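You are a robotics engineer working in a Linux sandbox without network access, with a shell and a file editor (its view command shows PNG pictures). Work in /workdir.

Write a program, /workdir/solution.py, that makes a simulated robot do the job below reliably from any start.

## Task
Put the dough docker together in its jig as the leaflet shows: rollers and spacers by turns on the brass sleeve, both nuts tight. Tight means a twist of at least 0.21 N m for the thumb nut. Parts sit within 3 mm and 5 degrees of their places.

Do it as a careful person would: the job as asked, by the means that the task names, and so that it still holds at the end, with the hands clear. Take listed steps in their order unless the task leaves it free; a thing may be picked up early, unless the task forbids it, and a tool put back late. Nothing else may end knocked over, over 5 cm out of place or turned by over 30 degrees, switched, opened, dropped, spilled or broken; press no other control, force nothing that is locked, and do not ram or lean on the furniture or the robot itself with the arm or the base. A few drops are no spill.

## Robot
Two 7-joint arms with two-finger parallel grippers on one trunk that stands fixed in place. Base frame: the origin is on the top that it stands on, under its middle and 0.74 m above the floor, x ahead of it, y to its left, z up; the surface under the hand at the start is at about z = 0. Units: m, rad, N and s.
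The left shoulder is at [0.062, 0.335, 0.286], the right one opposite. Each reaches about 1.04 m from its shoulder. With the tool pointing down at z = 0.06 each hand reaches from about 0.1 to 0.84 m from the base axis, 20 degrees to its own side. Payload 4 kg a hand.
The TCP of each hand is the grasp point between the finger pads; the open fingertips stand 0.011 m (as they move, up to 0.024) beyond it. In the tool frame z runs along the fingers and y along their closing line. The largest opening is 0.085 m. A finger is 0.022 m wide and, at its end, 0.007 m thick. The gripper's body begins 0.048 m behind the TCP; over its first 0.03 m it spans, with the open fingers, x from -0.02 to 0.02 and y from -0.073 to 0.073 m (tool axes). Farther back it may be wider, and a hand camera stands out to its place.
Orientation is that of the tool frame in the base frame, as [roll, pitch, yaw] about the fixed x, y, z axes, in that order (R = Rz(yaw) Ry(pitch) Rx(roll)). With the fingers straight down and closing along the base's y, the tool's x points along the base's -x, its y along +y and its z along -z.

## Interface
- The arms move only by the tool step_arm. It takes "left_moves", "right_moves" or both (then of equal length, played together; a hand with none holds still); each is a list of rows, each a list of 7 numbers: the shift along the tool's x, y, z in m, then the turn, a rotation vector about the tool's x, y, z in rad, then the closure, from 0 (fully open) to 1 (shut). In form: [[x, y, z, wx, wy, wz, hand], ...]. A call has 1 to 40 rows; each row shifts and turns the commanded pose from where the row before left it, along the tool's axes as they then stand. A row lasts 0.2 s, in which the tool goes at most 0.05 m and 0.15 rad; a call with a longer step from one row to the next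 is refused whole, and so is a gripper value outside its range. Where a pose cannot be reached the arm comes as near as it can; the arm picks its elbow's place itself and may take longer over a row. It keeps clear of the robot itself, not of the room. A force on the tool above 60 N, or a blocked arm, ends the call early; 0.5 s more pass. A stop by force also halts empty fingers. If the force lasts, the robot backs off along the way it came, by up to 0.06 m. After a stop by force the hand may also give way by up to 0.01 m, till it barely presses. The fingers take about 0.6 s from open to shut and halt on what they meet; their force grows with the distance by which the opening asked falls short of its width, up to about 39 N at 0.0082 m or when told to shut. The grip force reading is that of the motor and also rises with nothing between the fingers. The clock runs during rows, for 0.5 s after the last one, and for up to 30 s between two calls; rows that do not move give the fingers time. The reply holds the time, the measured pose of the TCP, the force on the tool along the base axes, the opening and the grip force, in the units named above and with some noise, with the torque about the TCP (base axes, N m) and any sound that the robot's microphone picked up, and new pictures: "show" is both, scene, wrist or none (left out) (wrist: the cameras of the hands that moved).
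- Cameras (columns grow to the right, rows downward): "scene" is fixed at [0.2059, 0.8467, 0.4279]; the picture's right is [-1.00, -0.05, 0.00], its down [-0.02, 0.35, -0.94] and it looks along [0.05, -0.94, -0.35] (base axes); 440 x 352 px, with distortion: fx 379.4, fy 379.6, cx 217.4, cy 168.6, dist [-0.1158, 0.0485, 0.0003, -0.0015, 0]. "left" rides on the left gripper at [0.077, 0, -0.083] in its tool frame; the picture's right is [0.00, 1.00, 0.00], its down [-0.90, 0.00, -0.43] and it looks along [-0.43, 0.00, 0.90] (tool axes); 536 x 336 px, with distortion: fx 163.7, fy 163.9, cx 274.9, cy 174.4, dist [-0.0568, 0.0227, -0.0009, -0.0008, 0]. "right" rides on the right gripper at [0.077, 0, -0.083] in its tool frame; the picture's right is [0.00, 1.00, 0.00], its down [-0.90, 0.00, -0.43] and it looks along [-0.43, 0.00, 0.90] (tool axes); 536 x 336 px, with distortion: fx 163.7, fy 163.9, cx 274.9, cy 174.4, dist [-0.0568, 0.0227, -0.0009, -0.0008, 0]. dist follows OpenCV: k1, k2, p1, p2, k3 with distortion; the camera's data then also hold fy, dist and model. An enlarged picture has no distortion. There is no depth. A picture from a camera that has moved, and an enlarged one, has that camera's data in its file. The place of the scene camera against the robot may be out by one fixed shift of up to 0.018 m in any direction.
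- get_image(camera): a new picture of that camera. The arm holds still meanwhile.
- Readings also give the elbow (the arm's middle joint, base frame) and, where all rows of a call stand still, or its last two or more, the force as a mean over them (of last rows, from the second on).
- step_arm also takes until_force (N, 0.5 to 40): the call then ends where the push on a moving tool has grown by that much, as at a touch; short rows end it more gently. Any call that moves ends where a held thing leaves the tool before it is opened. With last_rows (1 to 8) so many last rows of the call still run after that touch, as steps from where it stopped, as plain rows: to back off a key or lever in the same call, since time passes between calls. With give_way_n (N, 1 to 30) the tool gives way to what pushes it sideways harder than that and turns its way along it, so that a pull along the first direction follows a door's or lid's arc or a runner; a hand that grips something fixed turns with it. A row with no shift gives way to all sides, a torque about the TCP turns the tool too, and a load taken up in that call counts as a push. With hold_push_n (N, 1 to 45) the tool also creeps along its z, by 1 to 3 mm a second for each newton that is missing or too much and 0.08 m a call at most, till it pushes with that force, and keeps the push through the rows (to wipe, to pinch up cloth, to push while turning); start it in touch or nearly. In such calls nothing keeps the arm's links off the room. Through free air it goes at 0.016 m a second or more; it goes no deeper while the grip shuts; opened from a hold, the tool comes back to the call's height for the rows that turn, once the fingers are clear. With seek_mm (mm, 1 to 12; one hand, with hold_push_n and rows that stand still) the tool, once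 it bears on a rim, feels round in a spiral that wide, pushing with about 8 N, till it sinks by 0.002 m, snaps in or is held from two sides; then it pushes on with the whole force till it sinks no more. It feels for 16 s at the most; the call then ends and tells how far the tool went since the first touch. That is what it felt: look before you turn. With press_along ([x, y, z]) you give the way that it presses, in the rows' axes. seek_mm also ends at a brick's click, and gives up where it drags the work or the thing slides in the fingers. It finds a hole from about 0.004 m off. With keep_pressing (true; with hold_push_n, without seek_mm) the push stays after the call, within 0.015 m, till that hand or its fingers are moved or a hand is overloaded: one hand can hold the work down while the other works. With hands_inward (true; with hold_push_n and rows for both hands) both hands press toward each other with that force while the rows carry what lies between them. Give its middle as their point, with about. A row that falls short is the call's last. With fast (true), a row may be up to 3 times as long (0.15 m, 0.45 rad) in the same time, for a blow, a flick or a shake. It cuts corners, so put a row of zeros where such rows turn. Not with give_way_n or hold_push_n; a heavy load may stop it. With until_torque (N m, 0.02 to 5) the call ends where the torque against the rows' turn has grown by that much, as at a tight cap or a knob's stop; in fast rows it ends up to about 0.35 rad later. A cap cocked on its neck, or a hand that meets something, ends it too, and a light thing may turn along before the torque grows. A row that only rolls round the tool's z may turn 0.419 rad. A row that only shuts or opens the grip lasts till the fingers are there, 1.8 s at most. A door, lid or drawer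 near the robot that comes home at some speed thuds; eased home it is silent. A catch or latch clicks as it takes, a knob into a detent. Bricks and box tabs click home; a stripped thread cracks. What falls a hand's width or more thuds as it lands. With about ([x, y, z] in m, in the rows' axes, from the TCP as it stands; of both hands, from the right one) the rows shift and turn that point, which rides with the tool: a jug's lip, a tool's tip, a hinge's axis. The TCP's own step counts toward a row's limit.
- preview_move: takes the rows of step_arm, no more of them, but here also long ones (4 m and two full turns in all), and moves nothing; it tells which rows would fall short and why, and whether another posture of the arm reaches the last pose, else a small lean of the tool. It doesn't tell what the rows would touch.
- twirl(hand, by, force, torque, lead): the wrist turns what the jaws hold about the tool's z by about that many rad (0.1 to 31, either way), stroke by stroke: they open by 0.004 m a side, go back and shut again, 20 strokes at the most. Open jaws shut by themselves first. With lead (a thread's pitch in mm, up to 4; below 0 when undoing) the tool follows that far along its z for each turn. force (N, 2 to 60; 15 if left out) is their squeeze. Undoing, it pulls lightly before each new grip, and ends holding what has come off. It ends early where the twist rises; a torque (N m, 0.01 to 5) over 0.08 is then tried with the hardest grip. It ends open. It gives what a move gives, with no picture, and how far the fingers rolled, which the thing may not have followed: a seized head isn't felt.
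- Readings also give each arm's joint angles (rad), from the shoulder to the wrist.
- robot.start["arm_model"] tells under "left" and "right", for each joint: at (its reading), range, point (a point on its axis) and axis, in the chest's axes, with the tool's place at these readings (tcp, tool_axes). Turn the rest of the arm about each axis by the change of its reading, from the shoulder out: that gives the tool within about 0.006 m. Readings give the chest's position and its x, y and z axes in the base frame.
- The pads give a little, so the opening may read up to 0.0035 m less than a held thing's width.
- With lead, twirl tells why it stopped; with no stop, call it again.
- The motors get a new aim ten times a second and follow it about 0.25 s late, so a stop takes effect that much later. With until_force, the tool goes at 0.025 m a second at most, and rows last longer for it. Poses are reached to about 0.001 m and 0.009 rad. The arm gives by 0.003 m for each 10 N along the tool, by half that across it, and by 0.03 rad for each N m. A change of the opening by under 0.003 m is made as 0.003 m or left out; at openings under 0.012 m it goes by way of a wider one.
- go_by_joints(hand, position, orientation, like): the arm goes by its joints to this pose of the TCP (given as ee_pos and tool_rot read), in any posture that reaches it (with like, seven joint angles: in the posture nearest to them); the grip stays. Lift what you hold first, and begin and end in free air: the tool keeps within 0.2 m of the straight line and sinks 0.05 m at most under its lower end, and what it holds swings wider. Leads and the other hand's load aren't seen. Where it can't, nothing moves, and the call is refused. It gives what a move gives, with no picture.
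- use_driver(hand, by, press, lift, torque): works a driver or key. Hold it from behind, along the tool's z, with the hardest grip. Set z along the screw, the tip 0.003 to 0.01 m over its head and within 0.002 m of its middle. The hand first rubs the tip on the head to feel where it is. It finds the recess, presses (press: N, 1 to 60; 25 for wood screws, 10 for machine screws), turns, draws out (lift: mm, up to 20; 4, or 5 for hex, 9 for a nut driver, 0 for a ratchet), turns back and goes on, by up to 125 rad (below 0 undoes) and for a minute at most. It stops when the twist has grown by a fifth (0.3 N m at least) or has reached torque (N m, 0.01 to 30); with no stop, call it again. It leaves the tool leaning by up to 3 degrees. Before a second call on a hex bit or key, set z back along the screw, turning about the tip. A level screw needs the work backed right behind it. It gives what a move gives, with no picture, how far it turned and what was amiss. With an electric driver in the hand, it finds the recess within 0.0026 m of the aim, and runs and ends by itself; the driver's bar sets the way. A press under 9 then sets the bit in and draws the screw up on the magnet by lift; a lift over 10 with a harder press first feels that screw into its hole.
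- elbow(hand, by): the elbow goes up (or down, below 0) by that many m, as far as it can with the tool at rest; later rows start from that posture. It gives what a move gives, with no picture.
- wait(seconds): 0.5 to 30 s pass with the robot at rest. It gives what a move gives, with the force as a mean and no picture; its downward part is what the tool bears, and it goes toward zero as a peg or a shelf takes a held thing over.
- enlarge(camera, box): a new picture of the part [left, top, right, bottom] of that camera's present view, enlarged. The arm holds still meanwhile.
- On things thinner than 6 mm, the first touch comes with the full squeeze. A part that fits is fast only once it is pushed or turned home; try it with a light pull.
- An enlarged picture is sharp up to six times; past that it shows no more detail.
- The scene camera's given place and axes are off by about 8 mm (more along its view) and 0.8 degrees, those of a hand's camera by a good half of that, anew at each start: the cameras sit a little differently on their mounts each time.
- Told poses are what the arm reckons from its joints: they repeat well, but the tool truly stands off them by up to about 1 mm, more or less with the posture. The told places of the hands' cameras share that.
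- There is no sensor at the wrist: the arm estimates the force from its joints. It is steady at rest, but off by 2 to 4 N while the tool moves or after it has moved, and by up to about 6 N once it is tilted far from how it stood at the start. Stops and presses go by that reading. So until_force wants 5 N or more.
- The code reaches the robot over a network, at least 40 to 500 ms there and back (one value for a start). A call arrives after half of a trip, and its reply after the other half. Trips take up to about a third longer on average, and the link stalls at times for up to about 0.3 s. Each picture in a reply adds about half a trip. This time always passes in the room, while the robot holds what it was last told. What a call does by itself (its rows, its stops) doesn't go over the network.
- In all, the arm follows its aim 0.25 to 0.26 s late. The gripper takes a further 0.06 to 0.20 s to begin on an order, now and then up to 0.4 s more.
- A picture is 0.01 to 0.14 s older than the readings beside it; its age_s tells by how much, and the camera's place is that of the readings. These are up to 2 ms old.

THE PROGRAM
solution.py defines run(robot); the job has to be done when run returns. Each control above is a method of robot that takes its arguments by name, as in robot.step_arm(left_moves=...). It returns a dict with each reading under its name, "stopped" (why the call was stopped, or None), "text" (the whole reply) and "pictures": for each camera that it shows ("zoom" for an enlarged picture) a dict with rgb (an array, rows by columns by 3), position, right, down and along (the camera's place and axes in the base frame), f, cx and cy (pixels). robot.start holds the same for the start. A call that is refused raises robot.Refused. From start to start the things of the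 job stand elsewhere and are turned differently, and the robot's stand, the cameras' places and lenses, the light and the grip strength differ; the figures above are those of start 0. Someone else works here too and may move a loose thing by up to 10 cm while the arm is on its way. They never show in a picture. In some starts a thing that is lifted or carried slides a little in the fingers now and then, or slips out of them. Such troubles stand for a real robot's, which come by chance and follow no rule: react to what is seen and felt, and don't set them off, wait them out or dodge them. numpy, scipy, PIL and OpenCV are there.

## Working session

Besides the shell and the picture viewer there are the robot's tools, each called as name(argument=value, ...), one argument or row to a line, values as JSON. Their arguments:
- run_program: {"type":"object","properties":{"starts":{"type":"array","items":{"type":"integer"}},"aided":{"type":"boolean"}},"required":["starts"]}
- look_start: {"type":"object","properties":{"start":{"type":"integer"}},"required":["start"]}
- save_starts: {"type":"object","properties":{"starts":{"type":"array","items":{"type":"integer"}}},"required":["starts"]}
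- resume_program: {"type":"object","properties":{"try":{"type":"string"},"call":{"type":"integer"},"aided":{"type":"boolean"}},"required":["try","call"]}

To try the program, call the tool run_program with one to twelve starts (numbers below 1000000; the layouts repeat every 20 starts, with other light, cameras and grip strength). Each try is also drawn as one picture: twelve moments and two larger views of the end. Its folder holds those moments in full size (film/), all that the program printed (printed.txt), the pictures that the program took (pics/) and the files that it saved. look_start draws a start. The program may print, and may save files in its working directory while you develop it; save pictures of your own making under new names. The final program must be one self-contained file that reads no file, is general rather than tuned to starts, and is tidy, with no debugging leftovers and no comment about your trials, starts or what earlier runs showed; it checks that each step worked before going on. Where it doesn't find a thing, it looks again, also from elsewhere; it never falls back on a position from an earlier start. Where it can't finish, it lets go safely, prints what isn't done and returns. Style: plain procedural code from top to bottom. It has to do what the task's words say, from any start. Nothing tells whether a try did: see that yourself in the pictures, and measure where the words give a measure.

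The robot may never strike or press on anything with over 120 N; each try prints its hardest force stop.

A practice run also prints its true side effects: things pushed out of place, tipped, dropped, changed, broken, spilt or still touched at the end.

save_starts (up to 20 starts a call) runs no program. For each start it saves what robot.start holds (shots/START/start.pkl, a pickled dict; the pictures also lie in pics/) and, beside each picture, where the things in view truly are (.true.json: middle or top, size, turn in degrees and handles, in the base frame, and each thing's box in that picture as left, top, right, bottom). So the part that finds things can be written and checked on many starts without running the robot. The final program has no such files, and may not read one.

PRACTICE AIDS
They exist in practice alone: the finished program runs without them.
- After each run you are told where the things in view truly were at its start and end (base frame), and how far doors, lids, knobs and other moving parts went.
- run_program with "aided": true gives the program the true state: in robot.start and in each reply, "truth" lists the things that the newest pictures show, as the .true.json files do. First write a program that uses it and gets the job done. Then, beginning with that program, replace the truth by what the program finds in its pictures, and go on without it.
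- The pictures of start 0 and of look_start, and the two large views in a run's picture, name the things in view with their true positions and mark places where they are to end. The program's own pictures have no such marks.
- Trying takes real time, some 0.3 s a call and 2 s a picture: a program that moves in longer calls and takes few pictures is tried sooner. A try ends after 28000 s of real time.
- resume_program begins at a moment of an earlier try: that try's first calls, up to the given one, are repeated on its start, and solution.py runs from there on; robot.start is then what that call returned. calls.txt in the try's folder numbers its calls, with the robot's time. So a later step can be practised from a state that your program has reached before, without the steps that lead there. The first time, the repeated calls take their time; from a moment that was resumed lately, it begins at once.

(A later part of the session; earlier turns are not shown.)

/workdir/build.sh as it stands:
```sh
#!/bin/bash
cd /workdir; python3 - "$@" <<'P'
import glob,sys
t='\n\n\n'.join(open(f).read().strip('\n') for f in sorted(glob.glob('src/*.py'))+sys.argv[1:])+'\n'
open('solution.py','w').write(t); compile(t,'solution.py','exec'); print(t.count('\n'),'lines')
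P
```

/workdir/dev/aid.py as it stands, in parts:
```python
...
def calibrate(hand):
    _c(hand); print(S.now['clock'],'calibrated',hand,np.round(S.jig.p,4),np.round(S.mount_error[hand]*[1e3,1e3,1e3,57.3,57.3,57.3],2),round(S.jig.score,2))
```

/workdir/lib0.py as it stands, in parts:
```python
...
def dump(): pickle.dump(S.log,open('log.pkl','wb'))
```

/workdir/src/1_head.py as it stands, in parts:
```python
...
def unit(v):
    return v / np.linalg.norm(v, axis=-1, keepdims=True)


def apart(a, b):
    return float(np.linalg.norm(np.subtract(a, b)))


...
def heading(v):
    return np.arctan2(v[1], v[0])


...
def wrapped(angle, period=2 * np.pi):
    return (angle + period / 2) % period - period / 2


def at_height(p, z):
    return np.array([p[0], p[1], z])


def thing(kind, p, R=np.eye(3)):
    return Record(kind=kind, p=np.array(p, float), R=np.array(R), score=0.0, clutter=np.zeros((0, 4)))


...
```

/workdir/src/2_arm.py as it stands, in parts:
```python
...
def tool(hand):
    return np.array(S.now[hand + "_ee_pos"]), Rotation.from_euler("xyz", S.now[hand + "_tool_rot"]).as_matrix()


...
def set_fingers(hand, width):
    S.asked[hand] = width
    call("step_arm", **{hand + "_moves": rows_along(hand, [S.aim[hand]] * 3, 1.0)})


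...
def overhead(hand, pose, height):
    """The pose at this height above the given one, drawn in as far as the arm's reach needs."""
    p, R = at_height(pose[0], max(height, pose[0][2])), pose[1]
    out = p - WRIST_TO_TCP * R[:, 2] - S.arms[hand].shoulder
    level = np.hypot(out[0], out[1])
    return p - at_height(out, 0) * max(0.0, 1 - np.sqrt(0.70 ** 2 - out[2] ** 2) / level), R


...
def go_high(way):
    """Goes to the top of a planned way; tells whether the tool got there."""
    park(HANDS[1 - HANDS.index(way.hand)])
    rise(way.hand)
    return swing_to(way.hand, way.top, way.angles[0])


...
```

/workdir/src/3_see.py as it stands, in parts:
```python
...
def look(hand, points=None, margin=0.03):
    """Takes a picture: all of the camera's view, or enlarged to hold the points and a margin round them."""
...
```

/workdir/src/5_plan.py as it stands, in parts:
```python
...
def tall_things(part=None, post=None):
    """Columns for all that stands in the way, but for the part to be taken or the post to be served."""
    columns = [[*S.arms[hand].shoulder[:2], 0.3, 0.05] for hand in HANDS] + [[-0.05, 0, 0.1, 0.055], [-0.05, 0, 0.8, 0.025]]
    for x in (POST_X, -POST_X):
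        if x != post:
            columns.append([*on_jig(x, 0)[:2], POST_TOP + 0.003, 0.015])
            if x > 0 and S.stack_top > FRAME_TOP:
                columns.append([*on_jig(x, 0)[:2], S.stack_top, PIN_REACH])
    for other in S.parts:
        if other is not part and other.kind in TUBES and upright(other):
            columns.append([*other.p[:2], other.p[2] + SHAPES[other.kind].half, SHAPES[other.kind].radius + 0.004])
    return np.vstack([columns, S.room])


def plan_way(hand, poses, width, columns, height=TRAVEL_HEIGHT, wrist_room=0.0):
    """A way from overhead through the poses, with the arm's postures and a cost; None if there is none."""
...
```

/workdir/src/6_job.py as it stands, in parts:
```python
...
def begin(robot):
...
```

```bash
cd /workdir && head -42 runs/011_start1/printed.txt | cut -c1-130
```

```text
wait 770.5 [0.3594, -0.1653, 0.1427] j7 -0.895 F [-0.4, 0.5, 0.3] M [-0.1, -0.09, 0.17] 0.042 0.1 None []
shut 772.3 [0.3599, -0.1651, 0.1428] j7 -0.895 F [-0.7, 0.0, 0.6] M [-0.06, -0.19, 0.22] 0.0275 41.1 None []
turn0 773.8 [0.3596, -0.1651, 0.1428] j7 -0.899 F [-1.8, 0.5, -0.3] M [-0.05, -0.19, 0.29] 0.0275 40.8 None []
turn1 775.2 [0.3595, -0.165, 0.1428] j7 -0.904 F [-2.2, 0.3, 0.4] M [-0.04, -0.24, 0.35] 0.0275 40.4 None []
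turn2 776.7 [0.3594, -0.165, 0.1428] j7 -0.916 F [-1.6, 1.0, -0.1] M [-0.1, -0.25, 0.39] 0.0275 40.7 None []
turn3 778.1 [0.3594, -0.165, 0.1428] j7 -0.92 F [-0.9, 1.0, -0.3] M [-0.13, -0.24, 0.44] 0.0275 40.6 None []
turn4 779.6 [0.3594, -0.165, 0.1428] j7 -0.93 F [-1.3, 1.3, 0.2] M [-0.19, -0.27, 0.42] 0.0275 40.4 None []
turn5 781.0 [0.3593, -0.1649, 0.1428] j7 -0.941 F [-0.7, 0.9, -0.6] M [-0.11, -0.18, 0.44] 0.0275 40.8 None []
turn6 782.5 [0.3593, -0.1649, 0.1428] j7 -0.951 F [-0.6, 0.8, 0.0] M [-0.12, -0.13, 0.43] 0.0275 40.8 None []
turn7 783.9 [0.3593, -0.1649, 0.1428] j7 -0.955 F [-0.5, 1.0, -0.6] M [-0.04, -0.18, 0.31] 0.0275 41.3 None []
turn8 785.3 [0.3593, -0.1649, 0.1428] j7 -0.963 F [-0.8, 0.8, -0.2] M [-0.13, -0.16, 0.48] 0.0275 40.8 None []
turn9 786.8 [0.3593, -0.1649, 0.1428] j7 -0.972 F [-0.9, 0.5, 0.5] M [-0.15, -0.16, 0.43] 0.0275 41.0 None []
turn10 788.2 [0.3593, -0.1649, 0.1428] j7 -0.983 F [-0.9, 0.8, -0.5] M [-0.06, -0.23, 0.4] 0.0275 40.8 None []
turn11 789.7 [0.3593, -0.1648, 0.1428] j7 -0.99 F [-0.5, 1.1, -0.4] M [-0.18, -0.12, 0.48] 0.0275 41.1 None []
turn12 791.1 [0.3593, -0.1648, 0.1428] j7 -0.998 F [-0.8, 0.4, 0.1] M [-0.05, -0.13, 0.43] 0.0275 41.1 None []
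turn13 792.6 [0.3593, -0.1648, 0.1428] j7 -1.007 F [-0.6, 0.4, 0.7] M [-0.15, -0.1, 0.5] 0.0279 40.5 None []
turn14 794.0 [0.3592, -0.1648, 0.1428] j7 -1.016 F [-0.5, 0.2, 0.6] M [-0.14, -0.09, 0.52] 0.0279 40.3 None []
turn15 795.5 [0.3592, -0.1648, 0.1428] j7 -1.023 F [-0.6, 0.6, -0.3] M [-0.04, -0.18, 0.39] 0.0279 41.0 None []
turn16 796.9 [0.3595, -0.1647, 0.1427] j7 -1.031 F [-2.2, -1.0, -0.7] M [-0.17, -0.09, 0.46] 0.0279 41.3 None []
turn17 798.4 [0.3593, -0.1647, 0.1427] j7 -1.042 F [-1.2, -0.7, 0.2] M [-0.12, 0.1, 0.42] 0.0279 40.7 None []
turn18 799.8 [0.3593, -0.1647, 0.1427] j7 -1.051 F [-0.4, -0.6, -0.8] M [0.11, -0.15, 0.44] 0.0279 40.3 None []
turn19 801.2 [0.3593, -0.1647, 0.1427] j7 -1.059 F [-0.2, -0.3, -0.7] M [0.08, -0.17, 0.44] 0.0279 40.1 None []
turn20 802.7 [0.3593, -0.1647, 0.1427] j7 -1.066 F [0.0, -0.4, -0.8] M [0.05, -0.17, 0.57] 0.0279 40.8 None []
turn21 804.1 [0.3593, -0.1647, 0.1427] j7 -1.077 F [-0.5, -0.7, 0.5] M [0.04, -0.13, 0.48] 0.0279 40.7 None []
turn22 805.6 [0.3593, -0.1647, 0.1427] j7 -1.084 F [0.0, -0.2, 0.4] M [0.06, -0.17, 0.49] 0.0279 41.4 None []
turn23 807.0 [0.3593, -0.1647, 0.1427] j7 -1.089 F [0.0, -0.1, 0.3] M [-0.08, -0.12, 0.58] 0.0279 40.8 None []
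back0 808.5 [0.3593, -0.1647, 0.1427] j7 -1.091 F [-0.3, 0.1, 0.4] M [0.02, -0.13, 0.12] 0.0279 40.6 None []
back1 809.9 [0.3594, -0.1648, 0.1427] j7 -1.079 F [-1.0, 0.0, 1.0] M [0.05, -0.18, -0.05] 0.0279 40.7 None []
back2 811.4 [0.3595, -0.1647, 0.1427] j7 -1.066 F [-0.6, -0.1, 1.6] M [0.05, -0.14, -0.06] 0.0275 41.0 None []
back3 812.8 [0.3597, -0.1646, 0.1427] j7 -1.056 F [-0.3, 0.9, 1.2] M [-0.09, -0.18, -0.07] 0.0275 40.6 None []
back4 814.3 [0.36, -0.1646, 0.1427] j7 -1.045 F [-0.1, 1.3, 1.2] M [-0.17, -0.19, -0.08] 0.0275 40.6 None []
back5 815.7 [0.3599, -0.1644, 0.1429] j7 -1.031 F [-0.4, 0.3, 1.6] M [-0.02, -0.12, -0.17] 0.0275 40.9 None []
back6 817.2 [0.3601, -0.1644, 0.1429] j7 -1.023 F [-0.6, 0.4, 1.6] M [-0.04, -0.15, -0.15] 0.0275 40.9 None []
back7 818.6 [0.3598, -0.1645, 0.1429] j7 -1.007 F [0.3, 1.5, 1.6] M [-0.15, -0.08, -0.18] 0.0279 40.4 None []
back8 820.0 [0.36, -0.1645, 0.1429] j7 -0.995 F [0.4, 1.2, 1.4] M [-0.12, -0.02, -0.15] 0.0279 40.7 None []
back9 821.5 [0.3602, -0.1645, 0.1429] j7 -0.983 F [0.4, 0.3, 1.1] M [0.02, 0.02, -0.29] 0.0279 41.1 None []
back10 822.9 [0.3597, -0.1645, 0.1429] j7 -0.969 F [1.2, 2.2, 0.5] M [-0.14, -0.2, -0.08] 0.0279 41.0 None []
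back11 824.4 [0.3599, -0.1645, 0.1429] j7 -0.956 F [-0.4, 0.4, 0.4] M [0.0, -0.16, -0.1] 0.0279 41.1 None []
back12 825.8 [0.3601, -0.1645, 0.1429] j7 -0.942 F [-0.1, 0.1, 0.8] M [-0.03, -0.08, -0.12] 0.0279 40.7 None []
back13 827.3 [0.3599, -0.1645, 0.1429] j7 -0.93 F [0.1, 0.1, 0.6] M [0.08, -0.08, -0.12] 0.0279 40.7 None []
back14 828.7 [0.36, -0.1646, 0.1429] j7 -0.918 F [0.0, -0.4, -0.1] M [0.17, -0.13, -0.11] 0.0279 41.3 None []
back15 830.1 [0.36, -0.1646, 0.1429] j7 -0.902 F [-0.2, 0.8, 1.3] M [-0.06, -0.2, -0.04] 0.0279 40.7 None []
```

```bash
cd /workdir && cat > solution.py <<'E'
import numpy as np
def run(robot):
    h='right'
    def show(l,r):
        print(l,'j7',r[h+'_joint angles'][6],'Mz',r[h+'_moment'][2],'w',r[h+'_gripper_width'],r['stopped'] or '',[x for x in r['text'].split('\n') if not x.startswith(('left','right','chest','clock'))] or '',[t['yaw'] for t in r.get('truth',[]) if t['name']=='thumb nut'] or '')
    for s in (1,-1,1):
        for k in range(3): show('free%d'%s,robot.step_arm(right_moves=[[0,0,0,0,0,0.05*s,0.5]]+[[0,0,0,0,0,0,0.5]]*8))
    show('shut',robot.step_arm(right_moves=[[0,0,0,0,0,0,1]]*4))
    for k in range(34):
        show('turn%d'%k,robot.step_arm(right_moves=[[0,0,0,0,0,0.06,1]]+[[0,0,0,0,0,0,1]]*8,show='wrist' if k%4==0 else 'none'))
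E
```

```text
(no output)
```

resume_program(
  try="010_start1",
  call=360,
  aided=true,
)

```text
start 1: the program ran to its end; ended at 876 s after 44 calls; force stops 0; side effects: dk nut1 is still touched; picture: runs/012_start1/film.png
truly, at the start (base frame, m): brass sleeve middle [0.466, -0.305, 0.054], turned -86.0 degrees; wooden grip middle [0.443, -0.085, 0.046], turned 96.0 degrees; pin roller middle [0.252, 0.247, 0.005], turned 63.0 degrees; pin roller middle [0.218, 0.123, 0.005], turned -97.0 degrees; pin roller middle [0.391, 0.273, 0.005], turned -170.0 degrees; pin roller middle [0.377, 0.091, 0.005], turned 146.0 degrees; pin roller middle [0.489, 0.121, 0.005], turned 152.0 degrees; green spacer middle [0.302, 0.07, 0.005], turned 40.0 degrees; green spacer middle [0.274, -0.067, 0.005], turned -49.0 degrees; green spacer middle [0.263, -0.207, 0.005], turned -161.0 degrees; green spacer middle [0.21, -0.196, 0.005], turned 105.0 degrees; side plate middle [0.389, -0.355, 0.021], turned -86.0 degrees; thumb nut middle [0.321, -0.426, 0.015], turned -31.0 degrees; docker leaflet middle [0.67, 0.112, 0.133], turned -92.0 degrees; blue parts board middle [0.389, -0.355, 0.015], turned -86.0 degrees; docker frame middle [0.36, -0.11, 0.069], turned -90.0 degrees
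truly, at the end (base frame, m): wooden grip middle [0.359, -0.164, 0.063], turned 89.0 degrees; pin roller middle [0.36, -0.055, 0.081], turned 44.0 degrees; pin roller middle [0.36, -0.055, 0.062], turned -121.0 degrees; pin roller middle [0.36, -0.055, 0.101], turned 179.0 degrees; pin roller middle [0.36, -0.054, 0.022], turned 89.0 degrees; pin roller middle [0.36, -0.054, 0.042], turned 131.0 degrees; green spacer middle [0.36, -0.055, 0.091], turned 18.0 degrees; green spacer middle [0.36, -0.055, 0.032], turned -43.0 degrees; green spacer middle [0.36, -0.055, 0.052], turned -82.0 degrees; green spacer middle [0.36, -0.055, 0.071], turned 63.0 degrees; side plate middle [0.36, -0.109, 0.111], turned -91.0 degrees; thumb nut middle [0.367, -0.055, 0.127], turned 143.0 degrees; thumb nut middle [0.359, -0.165, 0.121], turned 47.0 degrees; docker frame middle [0.36, -0.11, 0.069], turned -91.0 degrees; blue parts board middle [0.389, -0.355, 0.015], turned -86.0 degrees; docker leaflet middle [0.67, 0.112, 0.133], turned -92.0 degrees
free1 j7 -0.937 Mz 0.03 w 0.042   [145.0, 70.0]
free1 j7 -0.981 Mz 0.13 w 0.042   [145.0, 70.0]
free1 j7 -1.026 Mz 0.09 w 0.042   [145.0, 70.0]
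free-1 j7 -0.983 Mz 0.18 w 0.042   [145.0, 70.0]
free-1 j7 -0.942 Mz 0.14 w 0.042   [145.0, 70.0]
free-1 j7 -0.901 Mz 0.25 w 0.042   [145.0, 70.0]
free1 j7 -0.939 Mz 0.21 w 0.042   [145.0, 70.0]
free1 j7 -0.986 Mz 0.17 w 0.042   [145.0, 70.0]
free1 j7 -1.028 Mz 0.09 w 0.042   [145.0, 70.0]
shut j7 -1.026 Mz 0.11 w 0.0288   [145.0, 69.0]
turn0 j7 -1.07 Mz 0.28 w 0.0288   [144.0, 67.0]
turn1 j7 -1.122 Mz 0.24 w 0.0288   [144.0, 63.0]
turn2 j7 -1.175 Mz 0.41 w 0.0288   [144.0, 60.0]
turn3 j7 -1.215 Mz 0.48 w 0.0292   [144.0, 57.0]
turn4 j7 -1.265 Mz 0.44 w 0.0292   [144.0, 56.0]
turn5 j7 -1.323 Mz 0.36 w 0.0296   [143.0, 56.0]
turn6 j7 -1.374 Mz 0.33 w 0.03   [143.0, 55.0]
turn7 j7 -1.429 Mz 0.24 w 0.03   [143.0, 55.0]
turn8 j7 -1.475 Mz 0.24 w 0.03   [144.0, 55.0]
turn9 j7 -1.531 Mz 0.25 w 0.03   [144.0, 55.0]
turn10 j7 -1.562 Mz 0.18 w 0.0296   [143.0, 55.0]
turn11 j7 -1.611 Mz 0.2 w 0.0292   [144.0, 55.0]
turn12 j7 -1.662 Mz 0.13 w 0.0288   [144.0, 55.0]
turn13 j7 -1.716 Mz -0.06 w 0.0279   [144.0, 56.0]
turn14 j7 -1.754 Mz 0.28 w 0.0275   [143.0, 55.0]
turn15 j7 -1.801 Mz 0.49 w 0.0279   [144.0, 54.0]
turn16 j7 -1.847 Mz 0.5 w 0.0283   [143.0, 52.0]
turn17 j7 -1.895 Mz 0.49 w 0.0288   [143.0, 51.0]
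turn18 j7 -1.941 Mz 0.33 w 0.0292   [143.0, 51.0]
turn19 j7 -1.988 Mz 0.44 w 0.0292   [143.0, 50.0]
turn20 j7 -2.035 Mz 0.51 w 0.0296   [143.0, 50.0]
turn21 j7 -2.089 Mz 0.33 w 0.03   [143.0, 50.0]
turn22 j7 -2.133 Mz 0.25 w 0.03   [143.0, 50.0]
turn23 j7 -2.18 Mz 0.29 w 0.03   [143.0, 50.0]
turn24 j7 -2.227 Mz 0.25 w 0.0296   [143.0, 50.0]
turn25 j7 -2.279 Mz 0.1 w 0.0296   [143.0, 50.0]
turn26 j7 -2.325 Mz 0.12 w 0.0292   [143.0, 50.0]
turn27 j7 -2.368 Mz 0.1 w 0.0288   [143.0, 50.0]
turn28 j7 -2.423 Mz 0.13 w 0.0279   [144.0, 50.0]
turn29 j7 -2.461 Mz 0.38 w 0.0275   [143.0, 49.0]
turn30 j7 -2.501 Mz 0.58 w 0.0279   [143.0, 49.0]
turn31 j7 -2.552 Mz 0.47 w 0.0288   [143.0, 48.0]
turn32 j7 -2.583 Mz 0.42 w 0.0292   [143.0, 48.0]
turn33 j7 -2.632 Mz 0.47 w 0.0296   [143.0, 47.0]
```

```bash
cd /workdir
cat > src/4_find.py <<'E'
# ---------------------------------------------------------------- finding things

def go_above(point, forward, height, hands=HANDS):
    """Brings a camera high above a point, as near as an arm can; returns the hand, or None."""
    columns, ways = tall_things(), []
    for hand, turn in product(hands, np.arange(-np.pi, np.pi, np.pi / 6)):
        out = at_height(point - S.arms[hand].shoulder, 0)
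        place = point + unit(out) * max(0.0, 0.2 - np.linalg.norm(out))
        pose = overhead(hand, (place, rot((heading(forward) + turn) * Z) @ DOWN), height)
        way = plan_way(hand, [pose], WIDEST, columns, height)
        if way:
            way.cost += abs(wrapped(turn, np.pi)) + 0.3 * abs(turn) + 12 * apart(pose[0][:2], point[:2]) + (hand != S.busy)
            ways.append(way)
    for way in sorted(ways, key=lambda way: way.cost)[:8:2]:
        if go_high(way):
            S.busy = way.hand
            if S.asked[way.hand] < WIDEST:
                set_fingers(way.hand, WIDEST)
            return way.hand
    return None
E
cat > dev/collect.py <<'E'
import pickle
def keep(v,tag):
    d={k:x for k,x in vars(v).items() if k not in('tone','tensors')}; d['tag']=tag; d['truth']=S.lasttruth; OUT.append(d)
OUT=[]
def run(robot):
    begin(robot)
    enlarge=robot.enlarge
    class Wrap:
        def __getattr__(self,n): return getattr(robot,n)
        def enlarge(self,**k):
            r=enlarge(**k); S.lasttruth=r.get('truth'); return r
    S.robot=Wrap()
    for hand,x,y in (('right',0.36,-0.15),('left',0.36,0.25)):
        h=go_above(np.array([x,y,0]),X,0.40,[hand])
        if h: keep(look(h),'first')
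    fr=[t for tr in [robot.start['truth']]+[d['truth'] for d in OUT] for t in tr if t['name']=='docker frame'][0]
    S.jig=thing('jig',at_height(fr['centre'],0),rot((np.radians(fr['yaw'])+np.pi)*Z))
    left,back=S.jig.R[:,0],S.jig.R[:,1]
    for a,b in ((0.3,0.12),(0.3,-0.12),(0,-0.12),(0,0.12),(-0.3,0.12),(-0.3,-0.12)):
        point=S.jig.p+a*left+b*back
        h=go_above(point,-back,0.36)
        print(S.now['clock'],h,np.round(point,2),h and np.round(tool(h)[0],2),h and round(heading(-tool(h)[1][:,0]),2))
        if h:
            keep(look(h),'wide'); keep(look(h,[point+s*0.25*left+t*0.18*back for s in(1,-1) for t in (1,-1)],0),'tile')
    for hand in HANDS:
        try:
            calibrate(hand); print(S.now['clock'],hand,np.round(S.jig.p,4),np.round(S.mount_error[hand]*[1e3,1e3,1e3,57.3,57.3,57.3],2),round(S.jig.score,2))
        except Stuck as e: print(e)
    pickle.dump(dict(views=OUT,mount=S.mount,err=S.mount_error,jig=(S.jig.p,S.jig.R),arms={h:vars(a) for h,a in S.arms.items()}),open('survey.pkl','wb'))
E
./build.sh dev/collect.py
```

```text
1002 lines
```

run_program(
  starts=[44,54,55,45],
  aided=true,
)

```text
start 44: the program crashed; ended at 0 s after 0 calls; force stops 0; side effects: none; picture: runs/013_start44/film.png
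truly, at the start (base frame, m): brass sleeve middle [0.312, 0.333, 0.054], turned 48.0 degrees; wooden grip middle [0.388, 0.083, 0.046], turned 119.0 degrees; pin roller middle [0.26, -0.215, 0.005], turned 72.0 degrees; pin roller middle [0.357, -0.119, 0.005], turned 58.0 degrees; pin roller middle [0.101, -0.044, 0.005], turned 126.0 degrees; pin roller middle [0.07, 0.091, 0.005], turned 145.0 degrees; green spacer middle [0.301, 0.051, 0.005], turned 166.0 degrees; green spacer middle [0.272, 0.009, 0.005], turned -40.0 degrees; green spacer middle [0.336, 0.112, 0.005], turned 106.0 degrees; green spacer middle [0.393, -0.006, 0.005], turned -21.0 degrees; side plate middle [0.402, 0.312, 0.021], turned 48.0 degrees; thumb nut middle [0.508, 0.146, 0.007], turned 122.0 degrees; thumb nut middle [0.595, 0.213, 0.007], turned 95.0 degrees; docker frame middle [0.247, 0.12, 0.069], turned 45.0 degrees; blue parts board middle [0.402, 0.312, 0.015], turned 48.0 degrees; almond ring middle [0.457, 0.521, 0.011], turned 45.0 degrees
truly, at the end (base frame, m): brass sleeve middle [0.312, 0.333, 0.054], turned 48.0 degrees; wooden grip middle [0.388, 0.083, 0.046], turned 119.0 degrees; pin roller middle [0.26, -0.215, 0.005], turned 72.0 degrees; pin roller middle [0.357, -0.119, 0.005], turned 58.0 degrees; pin roller middle [0.101, -0.044, 0.005], turned 126.0 degrees; pin roller middle [0.07, 0.091, 0.005], turned 145.0 degrees; green spacer middle [0.301, 0.051, 0.005], turned 166.0 degrees; green spacer middle [0.272, 0.009, 0.005], turned -40.0 degrees; green spacer middle [0.336, 0.112, 0.005], turned 106.0 degrees; green spacer middle [0.393, -0.006, 0.005], turned -21.0 degrees; side plate middle [0.402, 0.312, 0.021], turned 48.0 degrees; thumb nut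 middle [0.508, 0.146, 0.007], turned 122.0 degrees; thumb nut middle [0.595, 0.213, 0.007], turned 95.0 degrees; docker frame middle [0.247, 0.12, 0.069], turned 45.0 degrees; blue parts board middle [0.402, 0.312, 0.015], turned 48.0 degrees; almond ring middle [0.457, 0.521, 0.011], turned 45.0 degrees
Traceback (most recent call last):
  File "solution.py", line 987, in run
    h=go_above(np.array([x,y,0]),X,0.40,[hand])
  File "solution.py", line 505, in go_above
    columns, ways = tall_things(), []
                    ~~~~~~~~~~~^^
  File "solution.py", line 554, in tall_things
    columns.append([*on_jig(x, 0)[:2], POST_TOP + 0.003, 0.015])
                     ~~~~~~^^^^^^
  File "solution.py", line 106, in on_jig
    return at_height(S.jig.p + x * S.jig.R[:, 0], z)
                     ^^^^^^^
AttributeError: 'NoneType' object has no attribute 'p'

start 54: the program crashed; ended at 0 s after 0 calls; force stops 0; side effects: none; picture: runs/013_start54/film.png
truly, at the start (base frame, m): brass sleeve middle [0.499, 0.29, 0.054], turned -92.0 degrees; wooden grip middle [0.244, 0.453, 0.046], turned 179.0 degrees; pin roller middle [0.066, 0.735, 0.005], turned -27.0 degrees; pin roller middle [0.09, 0.6, 0.005], turned 46.0 degrees; pin roller middle [0.248, 0.733, 0.005], turned 1.0 degrees; pin roller middle [0.32, 0.644, 0.005], turned -44.0 degrees; pin roller middle [0.454, 0.676, 0.005], turned 23.0 degrees; green spacer middle [0.164, 0.601, 0.005], turned -35.0 degrees; green spacer middle [0.27, 0.506, 0.005], turned -171.0 degrees; green spacer middle [0.198, 0.395, 0.005], turned -139.0 degrees; green spacer middle [0.184, 0.463, 0.005], turned -66.0 degrees; side plate middle [0.417, 0.248, 0.021], turned -92.0 degrees; thumb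 nut middle [0.297, 0.352, 0.011], turned 76.0 degrees; thumb nut middle [0.311, 0.175, 0.015], turned 33.0 degrees; almond ring middle [0.302, 0.025, 0.011], turned -90.0 degrees; almond ring middle [0.302, 0.025, 0.011], turned -90.0 degrees
truly, at the end (base frame, m): brass sleeve middle [0.499, 0.29, 0.054], turned -92.0 degrees; wooden grip middle [0.244, 0.453, 0.046], turned 179.0 degrees; pin roller middle [0.066, 0.735, 0.005], turned -27.0 degrees; pin roller middle [0.09, 0.6, 0.005], turned 46.0 degrees; pin roller middle [0.248, 0.733, 0.005], turned 1.0 degrees; pin roller middle [0.32, 0.644, 0.005], turned -44.0 degrees; pin roller middle [0.454, 0.676, 0.005], turned 23.0 degrees; green spacer middle [0.164, 0.601, 0.005], turned -35.0 degrees; green spacer middle [0.27, 0.506, 0.005], turned -171.0 degrees; green spacer middle [0.198, 0.395, 0.005], turned -139.0 degrees; green spacer middle [0.184, 0.463, 0.005], turned -66.0 degrees; side plate middle [0.417, 0.248, 0.021], turned -92.0 degrees; thumb nut middle [0.297, 0.352, 0.011], turned 76.0 degrees; thumb nut middle [0.311, 0.175, 0.015], turned 33.0 degrees; almond ring middle [0.302, 0.025, 0.011], turned -90.0 degrees; almond ring middle [0.302, 0.025, 0.011], turned -90.0 degrees
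Traceback (most recent call last):
  File "solution.py", line 987, in run
    h=go_above(np.array([x,y,0]),X,0.40,[hand])
  File "solution.py", line 505, in go_above
    columns, ways = tall_things(), []
                    ~~~~~~~~~~~^^
  File "solution.py", line 554, in tall_things
    columns.append([*on_jig(x, 0)[:2], POST_TOP + 0.003, 0.015])
                     ~~~~~~^^^^^^
  File "solution.py", line 106, in on_jig
    return at_height(S.jig.p + x * S.jig.R[:, 0], z)
                     ^^^^^^^
AttributeError: 'NoneType' object has no attribute 'p'

start 55: the program crashed; ended at 0 s after 0 calls; force stops 0; side effects: none; picture: runs/013_start55/film.png
truly, at the start (base frame, m): brass sleeve middle [0.711, 0.092, 0.054], turned -8.0 degrees; wooden grip middle [0.758, 0.055, 0.054], turned 132.0 degrees; pin roller middle [0.179, -0.097, 0.005], turned 100.0 degrees; pin roller middle [0.325, -0.109, 0.005], turned -57.0 degrees; pin roller middle [0.165, 0.073, 0.005], turned 79.0 degrees; pin roller middle [0.329, 0.004, 0.005], turned -23.0 degrees; pin roller middle [0.275, 0.1, 0.005], turned 66.0 degrees; green spacer middle [0.399, -0.216, 0.005], turned -154.0 degrees; green spacer middle [0.572, -0.234, 0.005], turned -111.0 degrees; green spacer middle [0.458, -0.116, 0.005], turned -5.0 degrees; green spacer middle [0.566, -0.138, 0.005], turned -40.0 degrees; side plate middle [0.744, 0.006, 0.021], turned -8.0 degrees; thumb nut middle [0.657, -0.098, 0.015], turned 116.0 degrees; thumb nut middle [0.793, -0.213, 0.007], turned 9.0 degrees; docker leaflet middle [0.412, 0.265, 0.133], turned 1.0 degrees; docker frame middle [0.51, -0.04, 0.069], turned 0.0 degrees
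truly, at the end (base frame, m): brass sleeve middle [0.711, 0.092, 0.054], turned -8.0 degrees; wooden grip middle [0.758, 0.055, 0.054], turned 132.0 degrees; pin roller middle [0.179, -0.097, 0.005], turned 100.0 degrees; pin roller middle [0.325, -0.109, 0.005], turned -57.0 degrees; pin roller middle [0.165, 0.073, 0.005], turned 79.0 degrees; pin roller middle [0.329, 0.004, 0.005], turned -23.0 degrees; pin roller middle [0.275, 0.1, 0.005], turned 66.0 degrees; green spacer middle [0.399, -0.216, 0.005], turned -154.0 degrees; green spacer middle [0.572, -0.234, 0.005], turned -111.0 degrees; green spacer middle [0.458, -0.116, 0.005], turned -5.0 degrees; green spacer middle [0.566, -0.138, 0.005], turned -40.0 degrees; side plate middle [0.744, 0.006, 0.021], turned -8.0 degrees; thumb nut middle [0.657, -0.098, 0.015], turned 116.0 degrees; thumb nut middle [0.793, -0.213, 0.007], turned 9.0 degrees; docker leaflet middle [0.412, 0.265, 0.133], turned 1.0 degrees; docker frame middle [0.51, -0.04, 0.069], turned 0.0 degrees
Traceback (most recent call last):
  File "solution.py", line 987, in run
    h=go_above(np.array([x,y,0]),X,0.40,[hand])
  File "solution.py", line 505, in go_above
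    columns, ways = tall_things(), []
                    ~~~~~~~~~~~^^
  File "solution.py", line 554, in tall_things
    columns.append([*on_jig(x, 0)[:2], POST_TOP + 0.003, 0.015])
                     ~~~~~~^^^^^^
  File "solution.py", line 106, in on_jig
    return at_height(S.jig.p + x * S.jig.R[:, 0], z)
                     ^^^^^^^
AttributeError: 'NoneType' object has no attribute 'p'

start 45: the program crashed; ended at 0 s after 0 calls; force stops 0; side effects: none; picture: runs/013_start45/film.png
truly, at the start (base frame, m): brass sleeve middle [0.406, -0.265, 0.054], turned -91.0 degrees; wooden grip middle [0.143, -0.418, 0.013], turned 96.0 degrees; pin roller middle [0.204, 0.258, 0.005], turned 168.0 degrees; pin roller middle [0.106, 0.073, 0.005], turned -69.0 degrees; pin roller middle [0.399, 0.329, 0.005], turned -149.0 degrees; pin roller middle [0.446, -0.001, 0.005], turned -60.0 degrees; pin roller middle [0.325, 0.19, 0.005], turned -46.0 degrees; green spacer middle [0.355, 0.07, 0.005], turned -149.0 degrees; green spacer middle [0.218, 0.13, 0.005], turned -128.0 degrees; green spacer middle [0.127, -0.07, 0.005], turned 113.0 degrees; green spacer middle [0.191, -0.047, 0.005], turned -139.0 degrees; side plate middle [0.326, -0.309, 0.021], turned -91.0 degrees; thumb nut middle [0.154, -0.2, 0.007], turned -63.0 degrees; thumb nut middle [0.216, -0.326, 0.015], turned -101.0 degrees; almond ring middle [0.445, -0.492, 0.011], turned -90.0 degrees; ring cake leaflet middle [0.623, -0.57, 0.133], turned -90.0 degrees
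truly, at the end (base frame, m): brass sleeve middle [0.406, -0.265, 0.054], turned -91.0 degrees; wooden grip middle [0.143, -0.418, 0.013], turned 96.0 degrees; pin roller middle [0.204, 0.258, 0.005], turned 168.0 degrees; pin roller middle [0.106, 0.073, 0.005], turned -69.0 degrees; pin roller middle [0.399, 0.329, 0.005], turned -149.0 degrees; pin roller middle [0.446, -0.001, 0.005], turned -60.0 degrees; pin roller middle [0.325, 0.19, 0.005], turned -46.0 degrees; green spacer middle [0.355, 0.07, 0.005], turned -149.0 degrees; green spacer middle [0.218, 0.13, 0.005], turned -128.0 degrees; green spacer middle [0.127, -0.07, 0.005], turned 113.0 degrees; green spacer middle [0.191, -0.047, 0.005], turned -139.0 degrees; side plate middle [0.326, -0.309, 0.021], turned -91.0 degrees; thumb nut middle [0.154, -0.2, 0.007], turned -63.0 degrees; thumb nut middle [0.216, -0.326, 0.015], turned -101.0 degrees; almond ring middle [0.445, -0.492, 0.011], turned -90.0 degrees; ring cake leaflet middle [0.623, -0.57, 0.133], turned -90.0 degrees
Traceback (most recent call last):
  File "solution.py", line 987, in run
    h=go_above(np.array([x,y,0]),X,0.40,[hand])
  File "solution.py", line 505, in go_above
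    columns, ways = tall_things(), []
                    ~~~~~~~~~~~^^
  File "solution.py", line 554, in tall_things
    columns.append([*on_jig(x, 0)[:2], POST_TOP + 0.003, 0.015])
                     ~~~~~~^^^^^^
  File "solution.py", line 106, in on_jig
    return at_height(S.jig.p + x * S.jig.R[:, 0], z)
                     ^^^^^^^
AttributeError: 'NoneType' object has no attribute 'p'
```

```bash
cd /workdir && python3 - <<'P'
t=open('src/5_plan.py').read()
t=t.replace('''    for x in (POST_X, -POST_X):
        if x != post:''','''    for x in (POST_X, -POST_X):
        if S.jig and x != post:''')
open('src/5_plan.py','w').write(t)
P
./build.sh dev/collect.py
```

```text
1002 lines
```

run_program(
  starts=[54],
  aided=true,
)

```text
start 54: the program ran to its end; ended at 78 s after 45 calls; force stops 0; side effects: none; picture: runs/014_start54/film.png
truly, at the start (base frame, m): brass sleeve middle [0.499, 0.29, 0.054], turned -92.0 degrees; wooden grip middle [0.244, 0.453, 0.046], turned 179.0 degrees; pin roller middle [0.066, 0.735, 0.005], turned -27.0 degrees; pin roller middle [0.09, 0.6, 0.005], turned 46.0 degrees; pin roller middle [0.248, 0.733, 0.005], turned 1.0 degrees; pin roller middle [0.32, 0.644, 0.005], turned -44.0 degrees; pin roller middle [0.454, 0.676, 0.005], turned 23.0 degrees; green spacer middle [0.164, 0.601, 0.005], turned -35.0 degrees; green spacer middle [0.27, 0.506, 0.005], turned -171.0 degrees; green spacer middle [0.198, 0.395, 0.005], turned -139.0 degrees; green spacer middle [0.184, 0.463, 0.005], turned -66.0 degrees; side plate middle [0.417, 0.248, 0.021], turned -92.0 degrees; thumb nut middle [0.297, 0.352, 0.011], turned 76.0 degrees; thumb nut middle [0.311, 0.175, 0.015], turned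 33.0 degrees; almond ring middle [0.302, 0.025, 0.011], turned -90.0 degrees; almond ring middle [0.302, 0.025, 0.011], turned -90.0 degrees
truly, at the end (base frame, m): brass sleeve middle [0.499, 0.29, 0.054], turned -92.0 degrees; wooden grip middle [0.244, 0.453, 0.046], turned 179.0 degrees; pin roller middle [0.066, 0.735, 0.005], turned -27.0 degrees; pin roller middle [0.09, 0.6, 0.005], turned 46.0 degrees; pin roller middle [0.248, 0.733, 0.005], turned 1.0 degrees; pin roller middle [0.32, 0.644, 0.005], turned -44.0 degrees; pin roller middle [0.454, 0.676, 0.005], turned 23.0 degrees; green spacer middle [0.164, 0.601, 0.005], turned -35.0 degrees; green spacer middle [0.27, 0.506, 0.005], turned -171.0 degrees; green spacer middle [0.198, 0.395, 0.005], turned -139.0 degrees; green spacer middle [0.184, 0.463, 0.005], turned -66.0 degrees; side plate middle [0.417, 0.248, 0.021], turned -92.0 degrees; thumb nut middle [0.297, 0.352, 0.011], turned 76.0 degrees; thumb nut middle [0.311, 0.175, 0.015], turned 33.0 degrees; docker frame middle [0.36, 0.49, 0.069], turned -90.0 degrees; blue parts board middle [0.417, 0.248, 0.015], turned -92.0 degrees
20.9 left [0.24 0.79 0.  ] [0.24 0.79 0.36] -0.0
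23.3 left [0.48 0.79 0.  ] [0.45 0.76 0.36] -0.0
26.2 left [0.48 0.49 0.  ] [0.48 0.49 0.36] 0.0
28.9 left [0.24 0.49 0.  ] [0.24 0.49 0.36] -0.0
44.1 left [0.24 0.19 0.  ] [0.24 0.19 0.36] 0.0
46.7 left [0.48 0.19 0.  ] [0.48 0.19 0.36] 0.0
the right hand cannot look at the jig from enough sides
77.9 left [3.612e-01 4.915e-01 2.000e-04] [ -1.66  -0.98 -13.12   0.05   0.03  -0.1 ] 0.81
```

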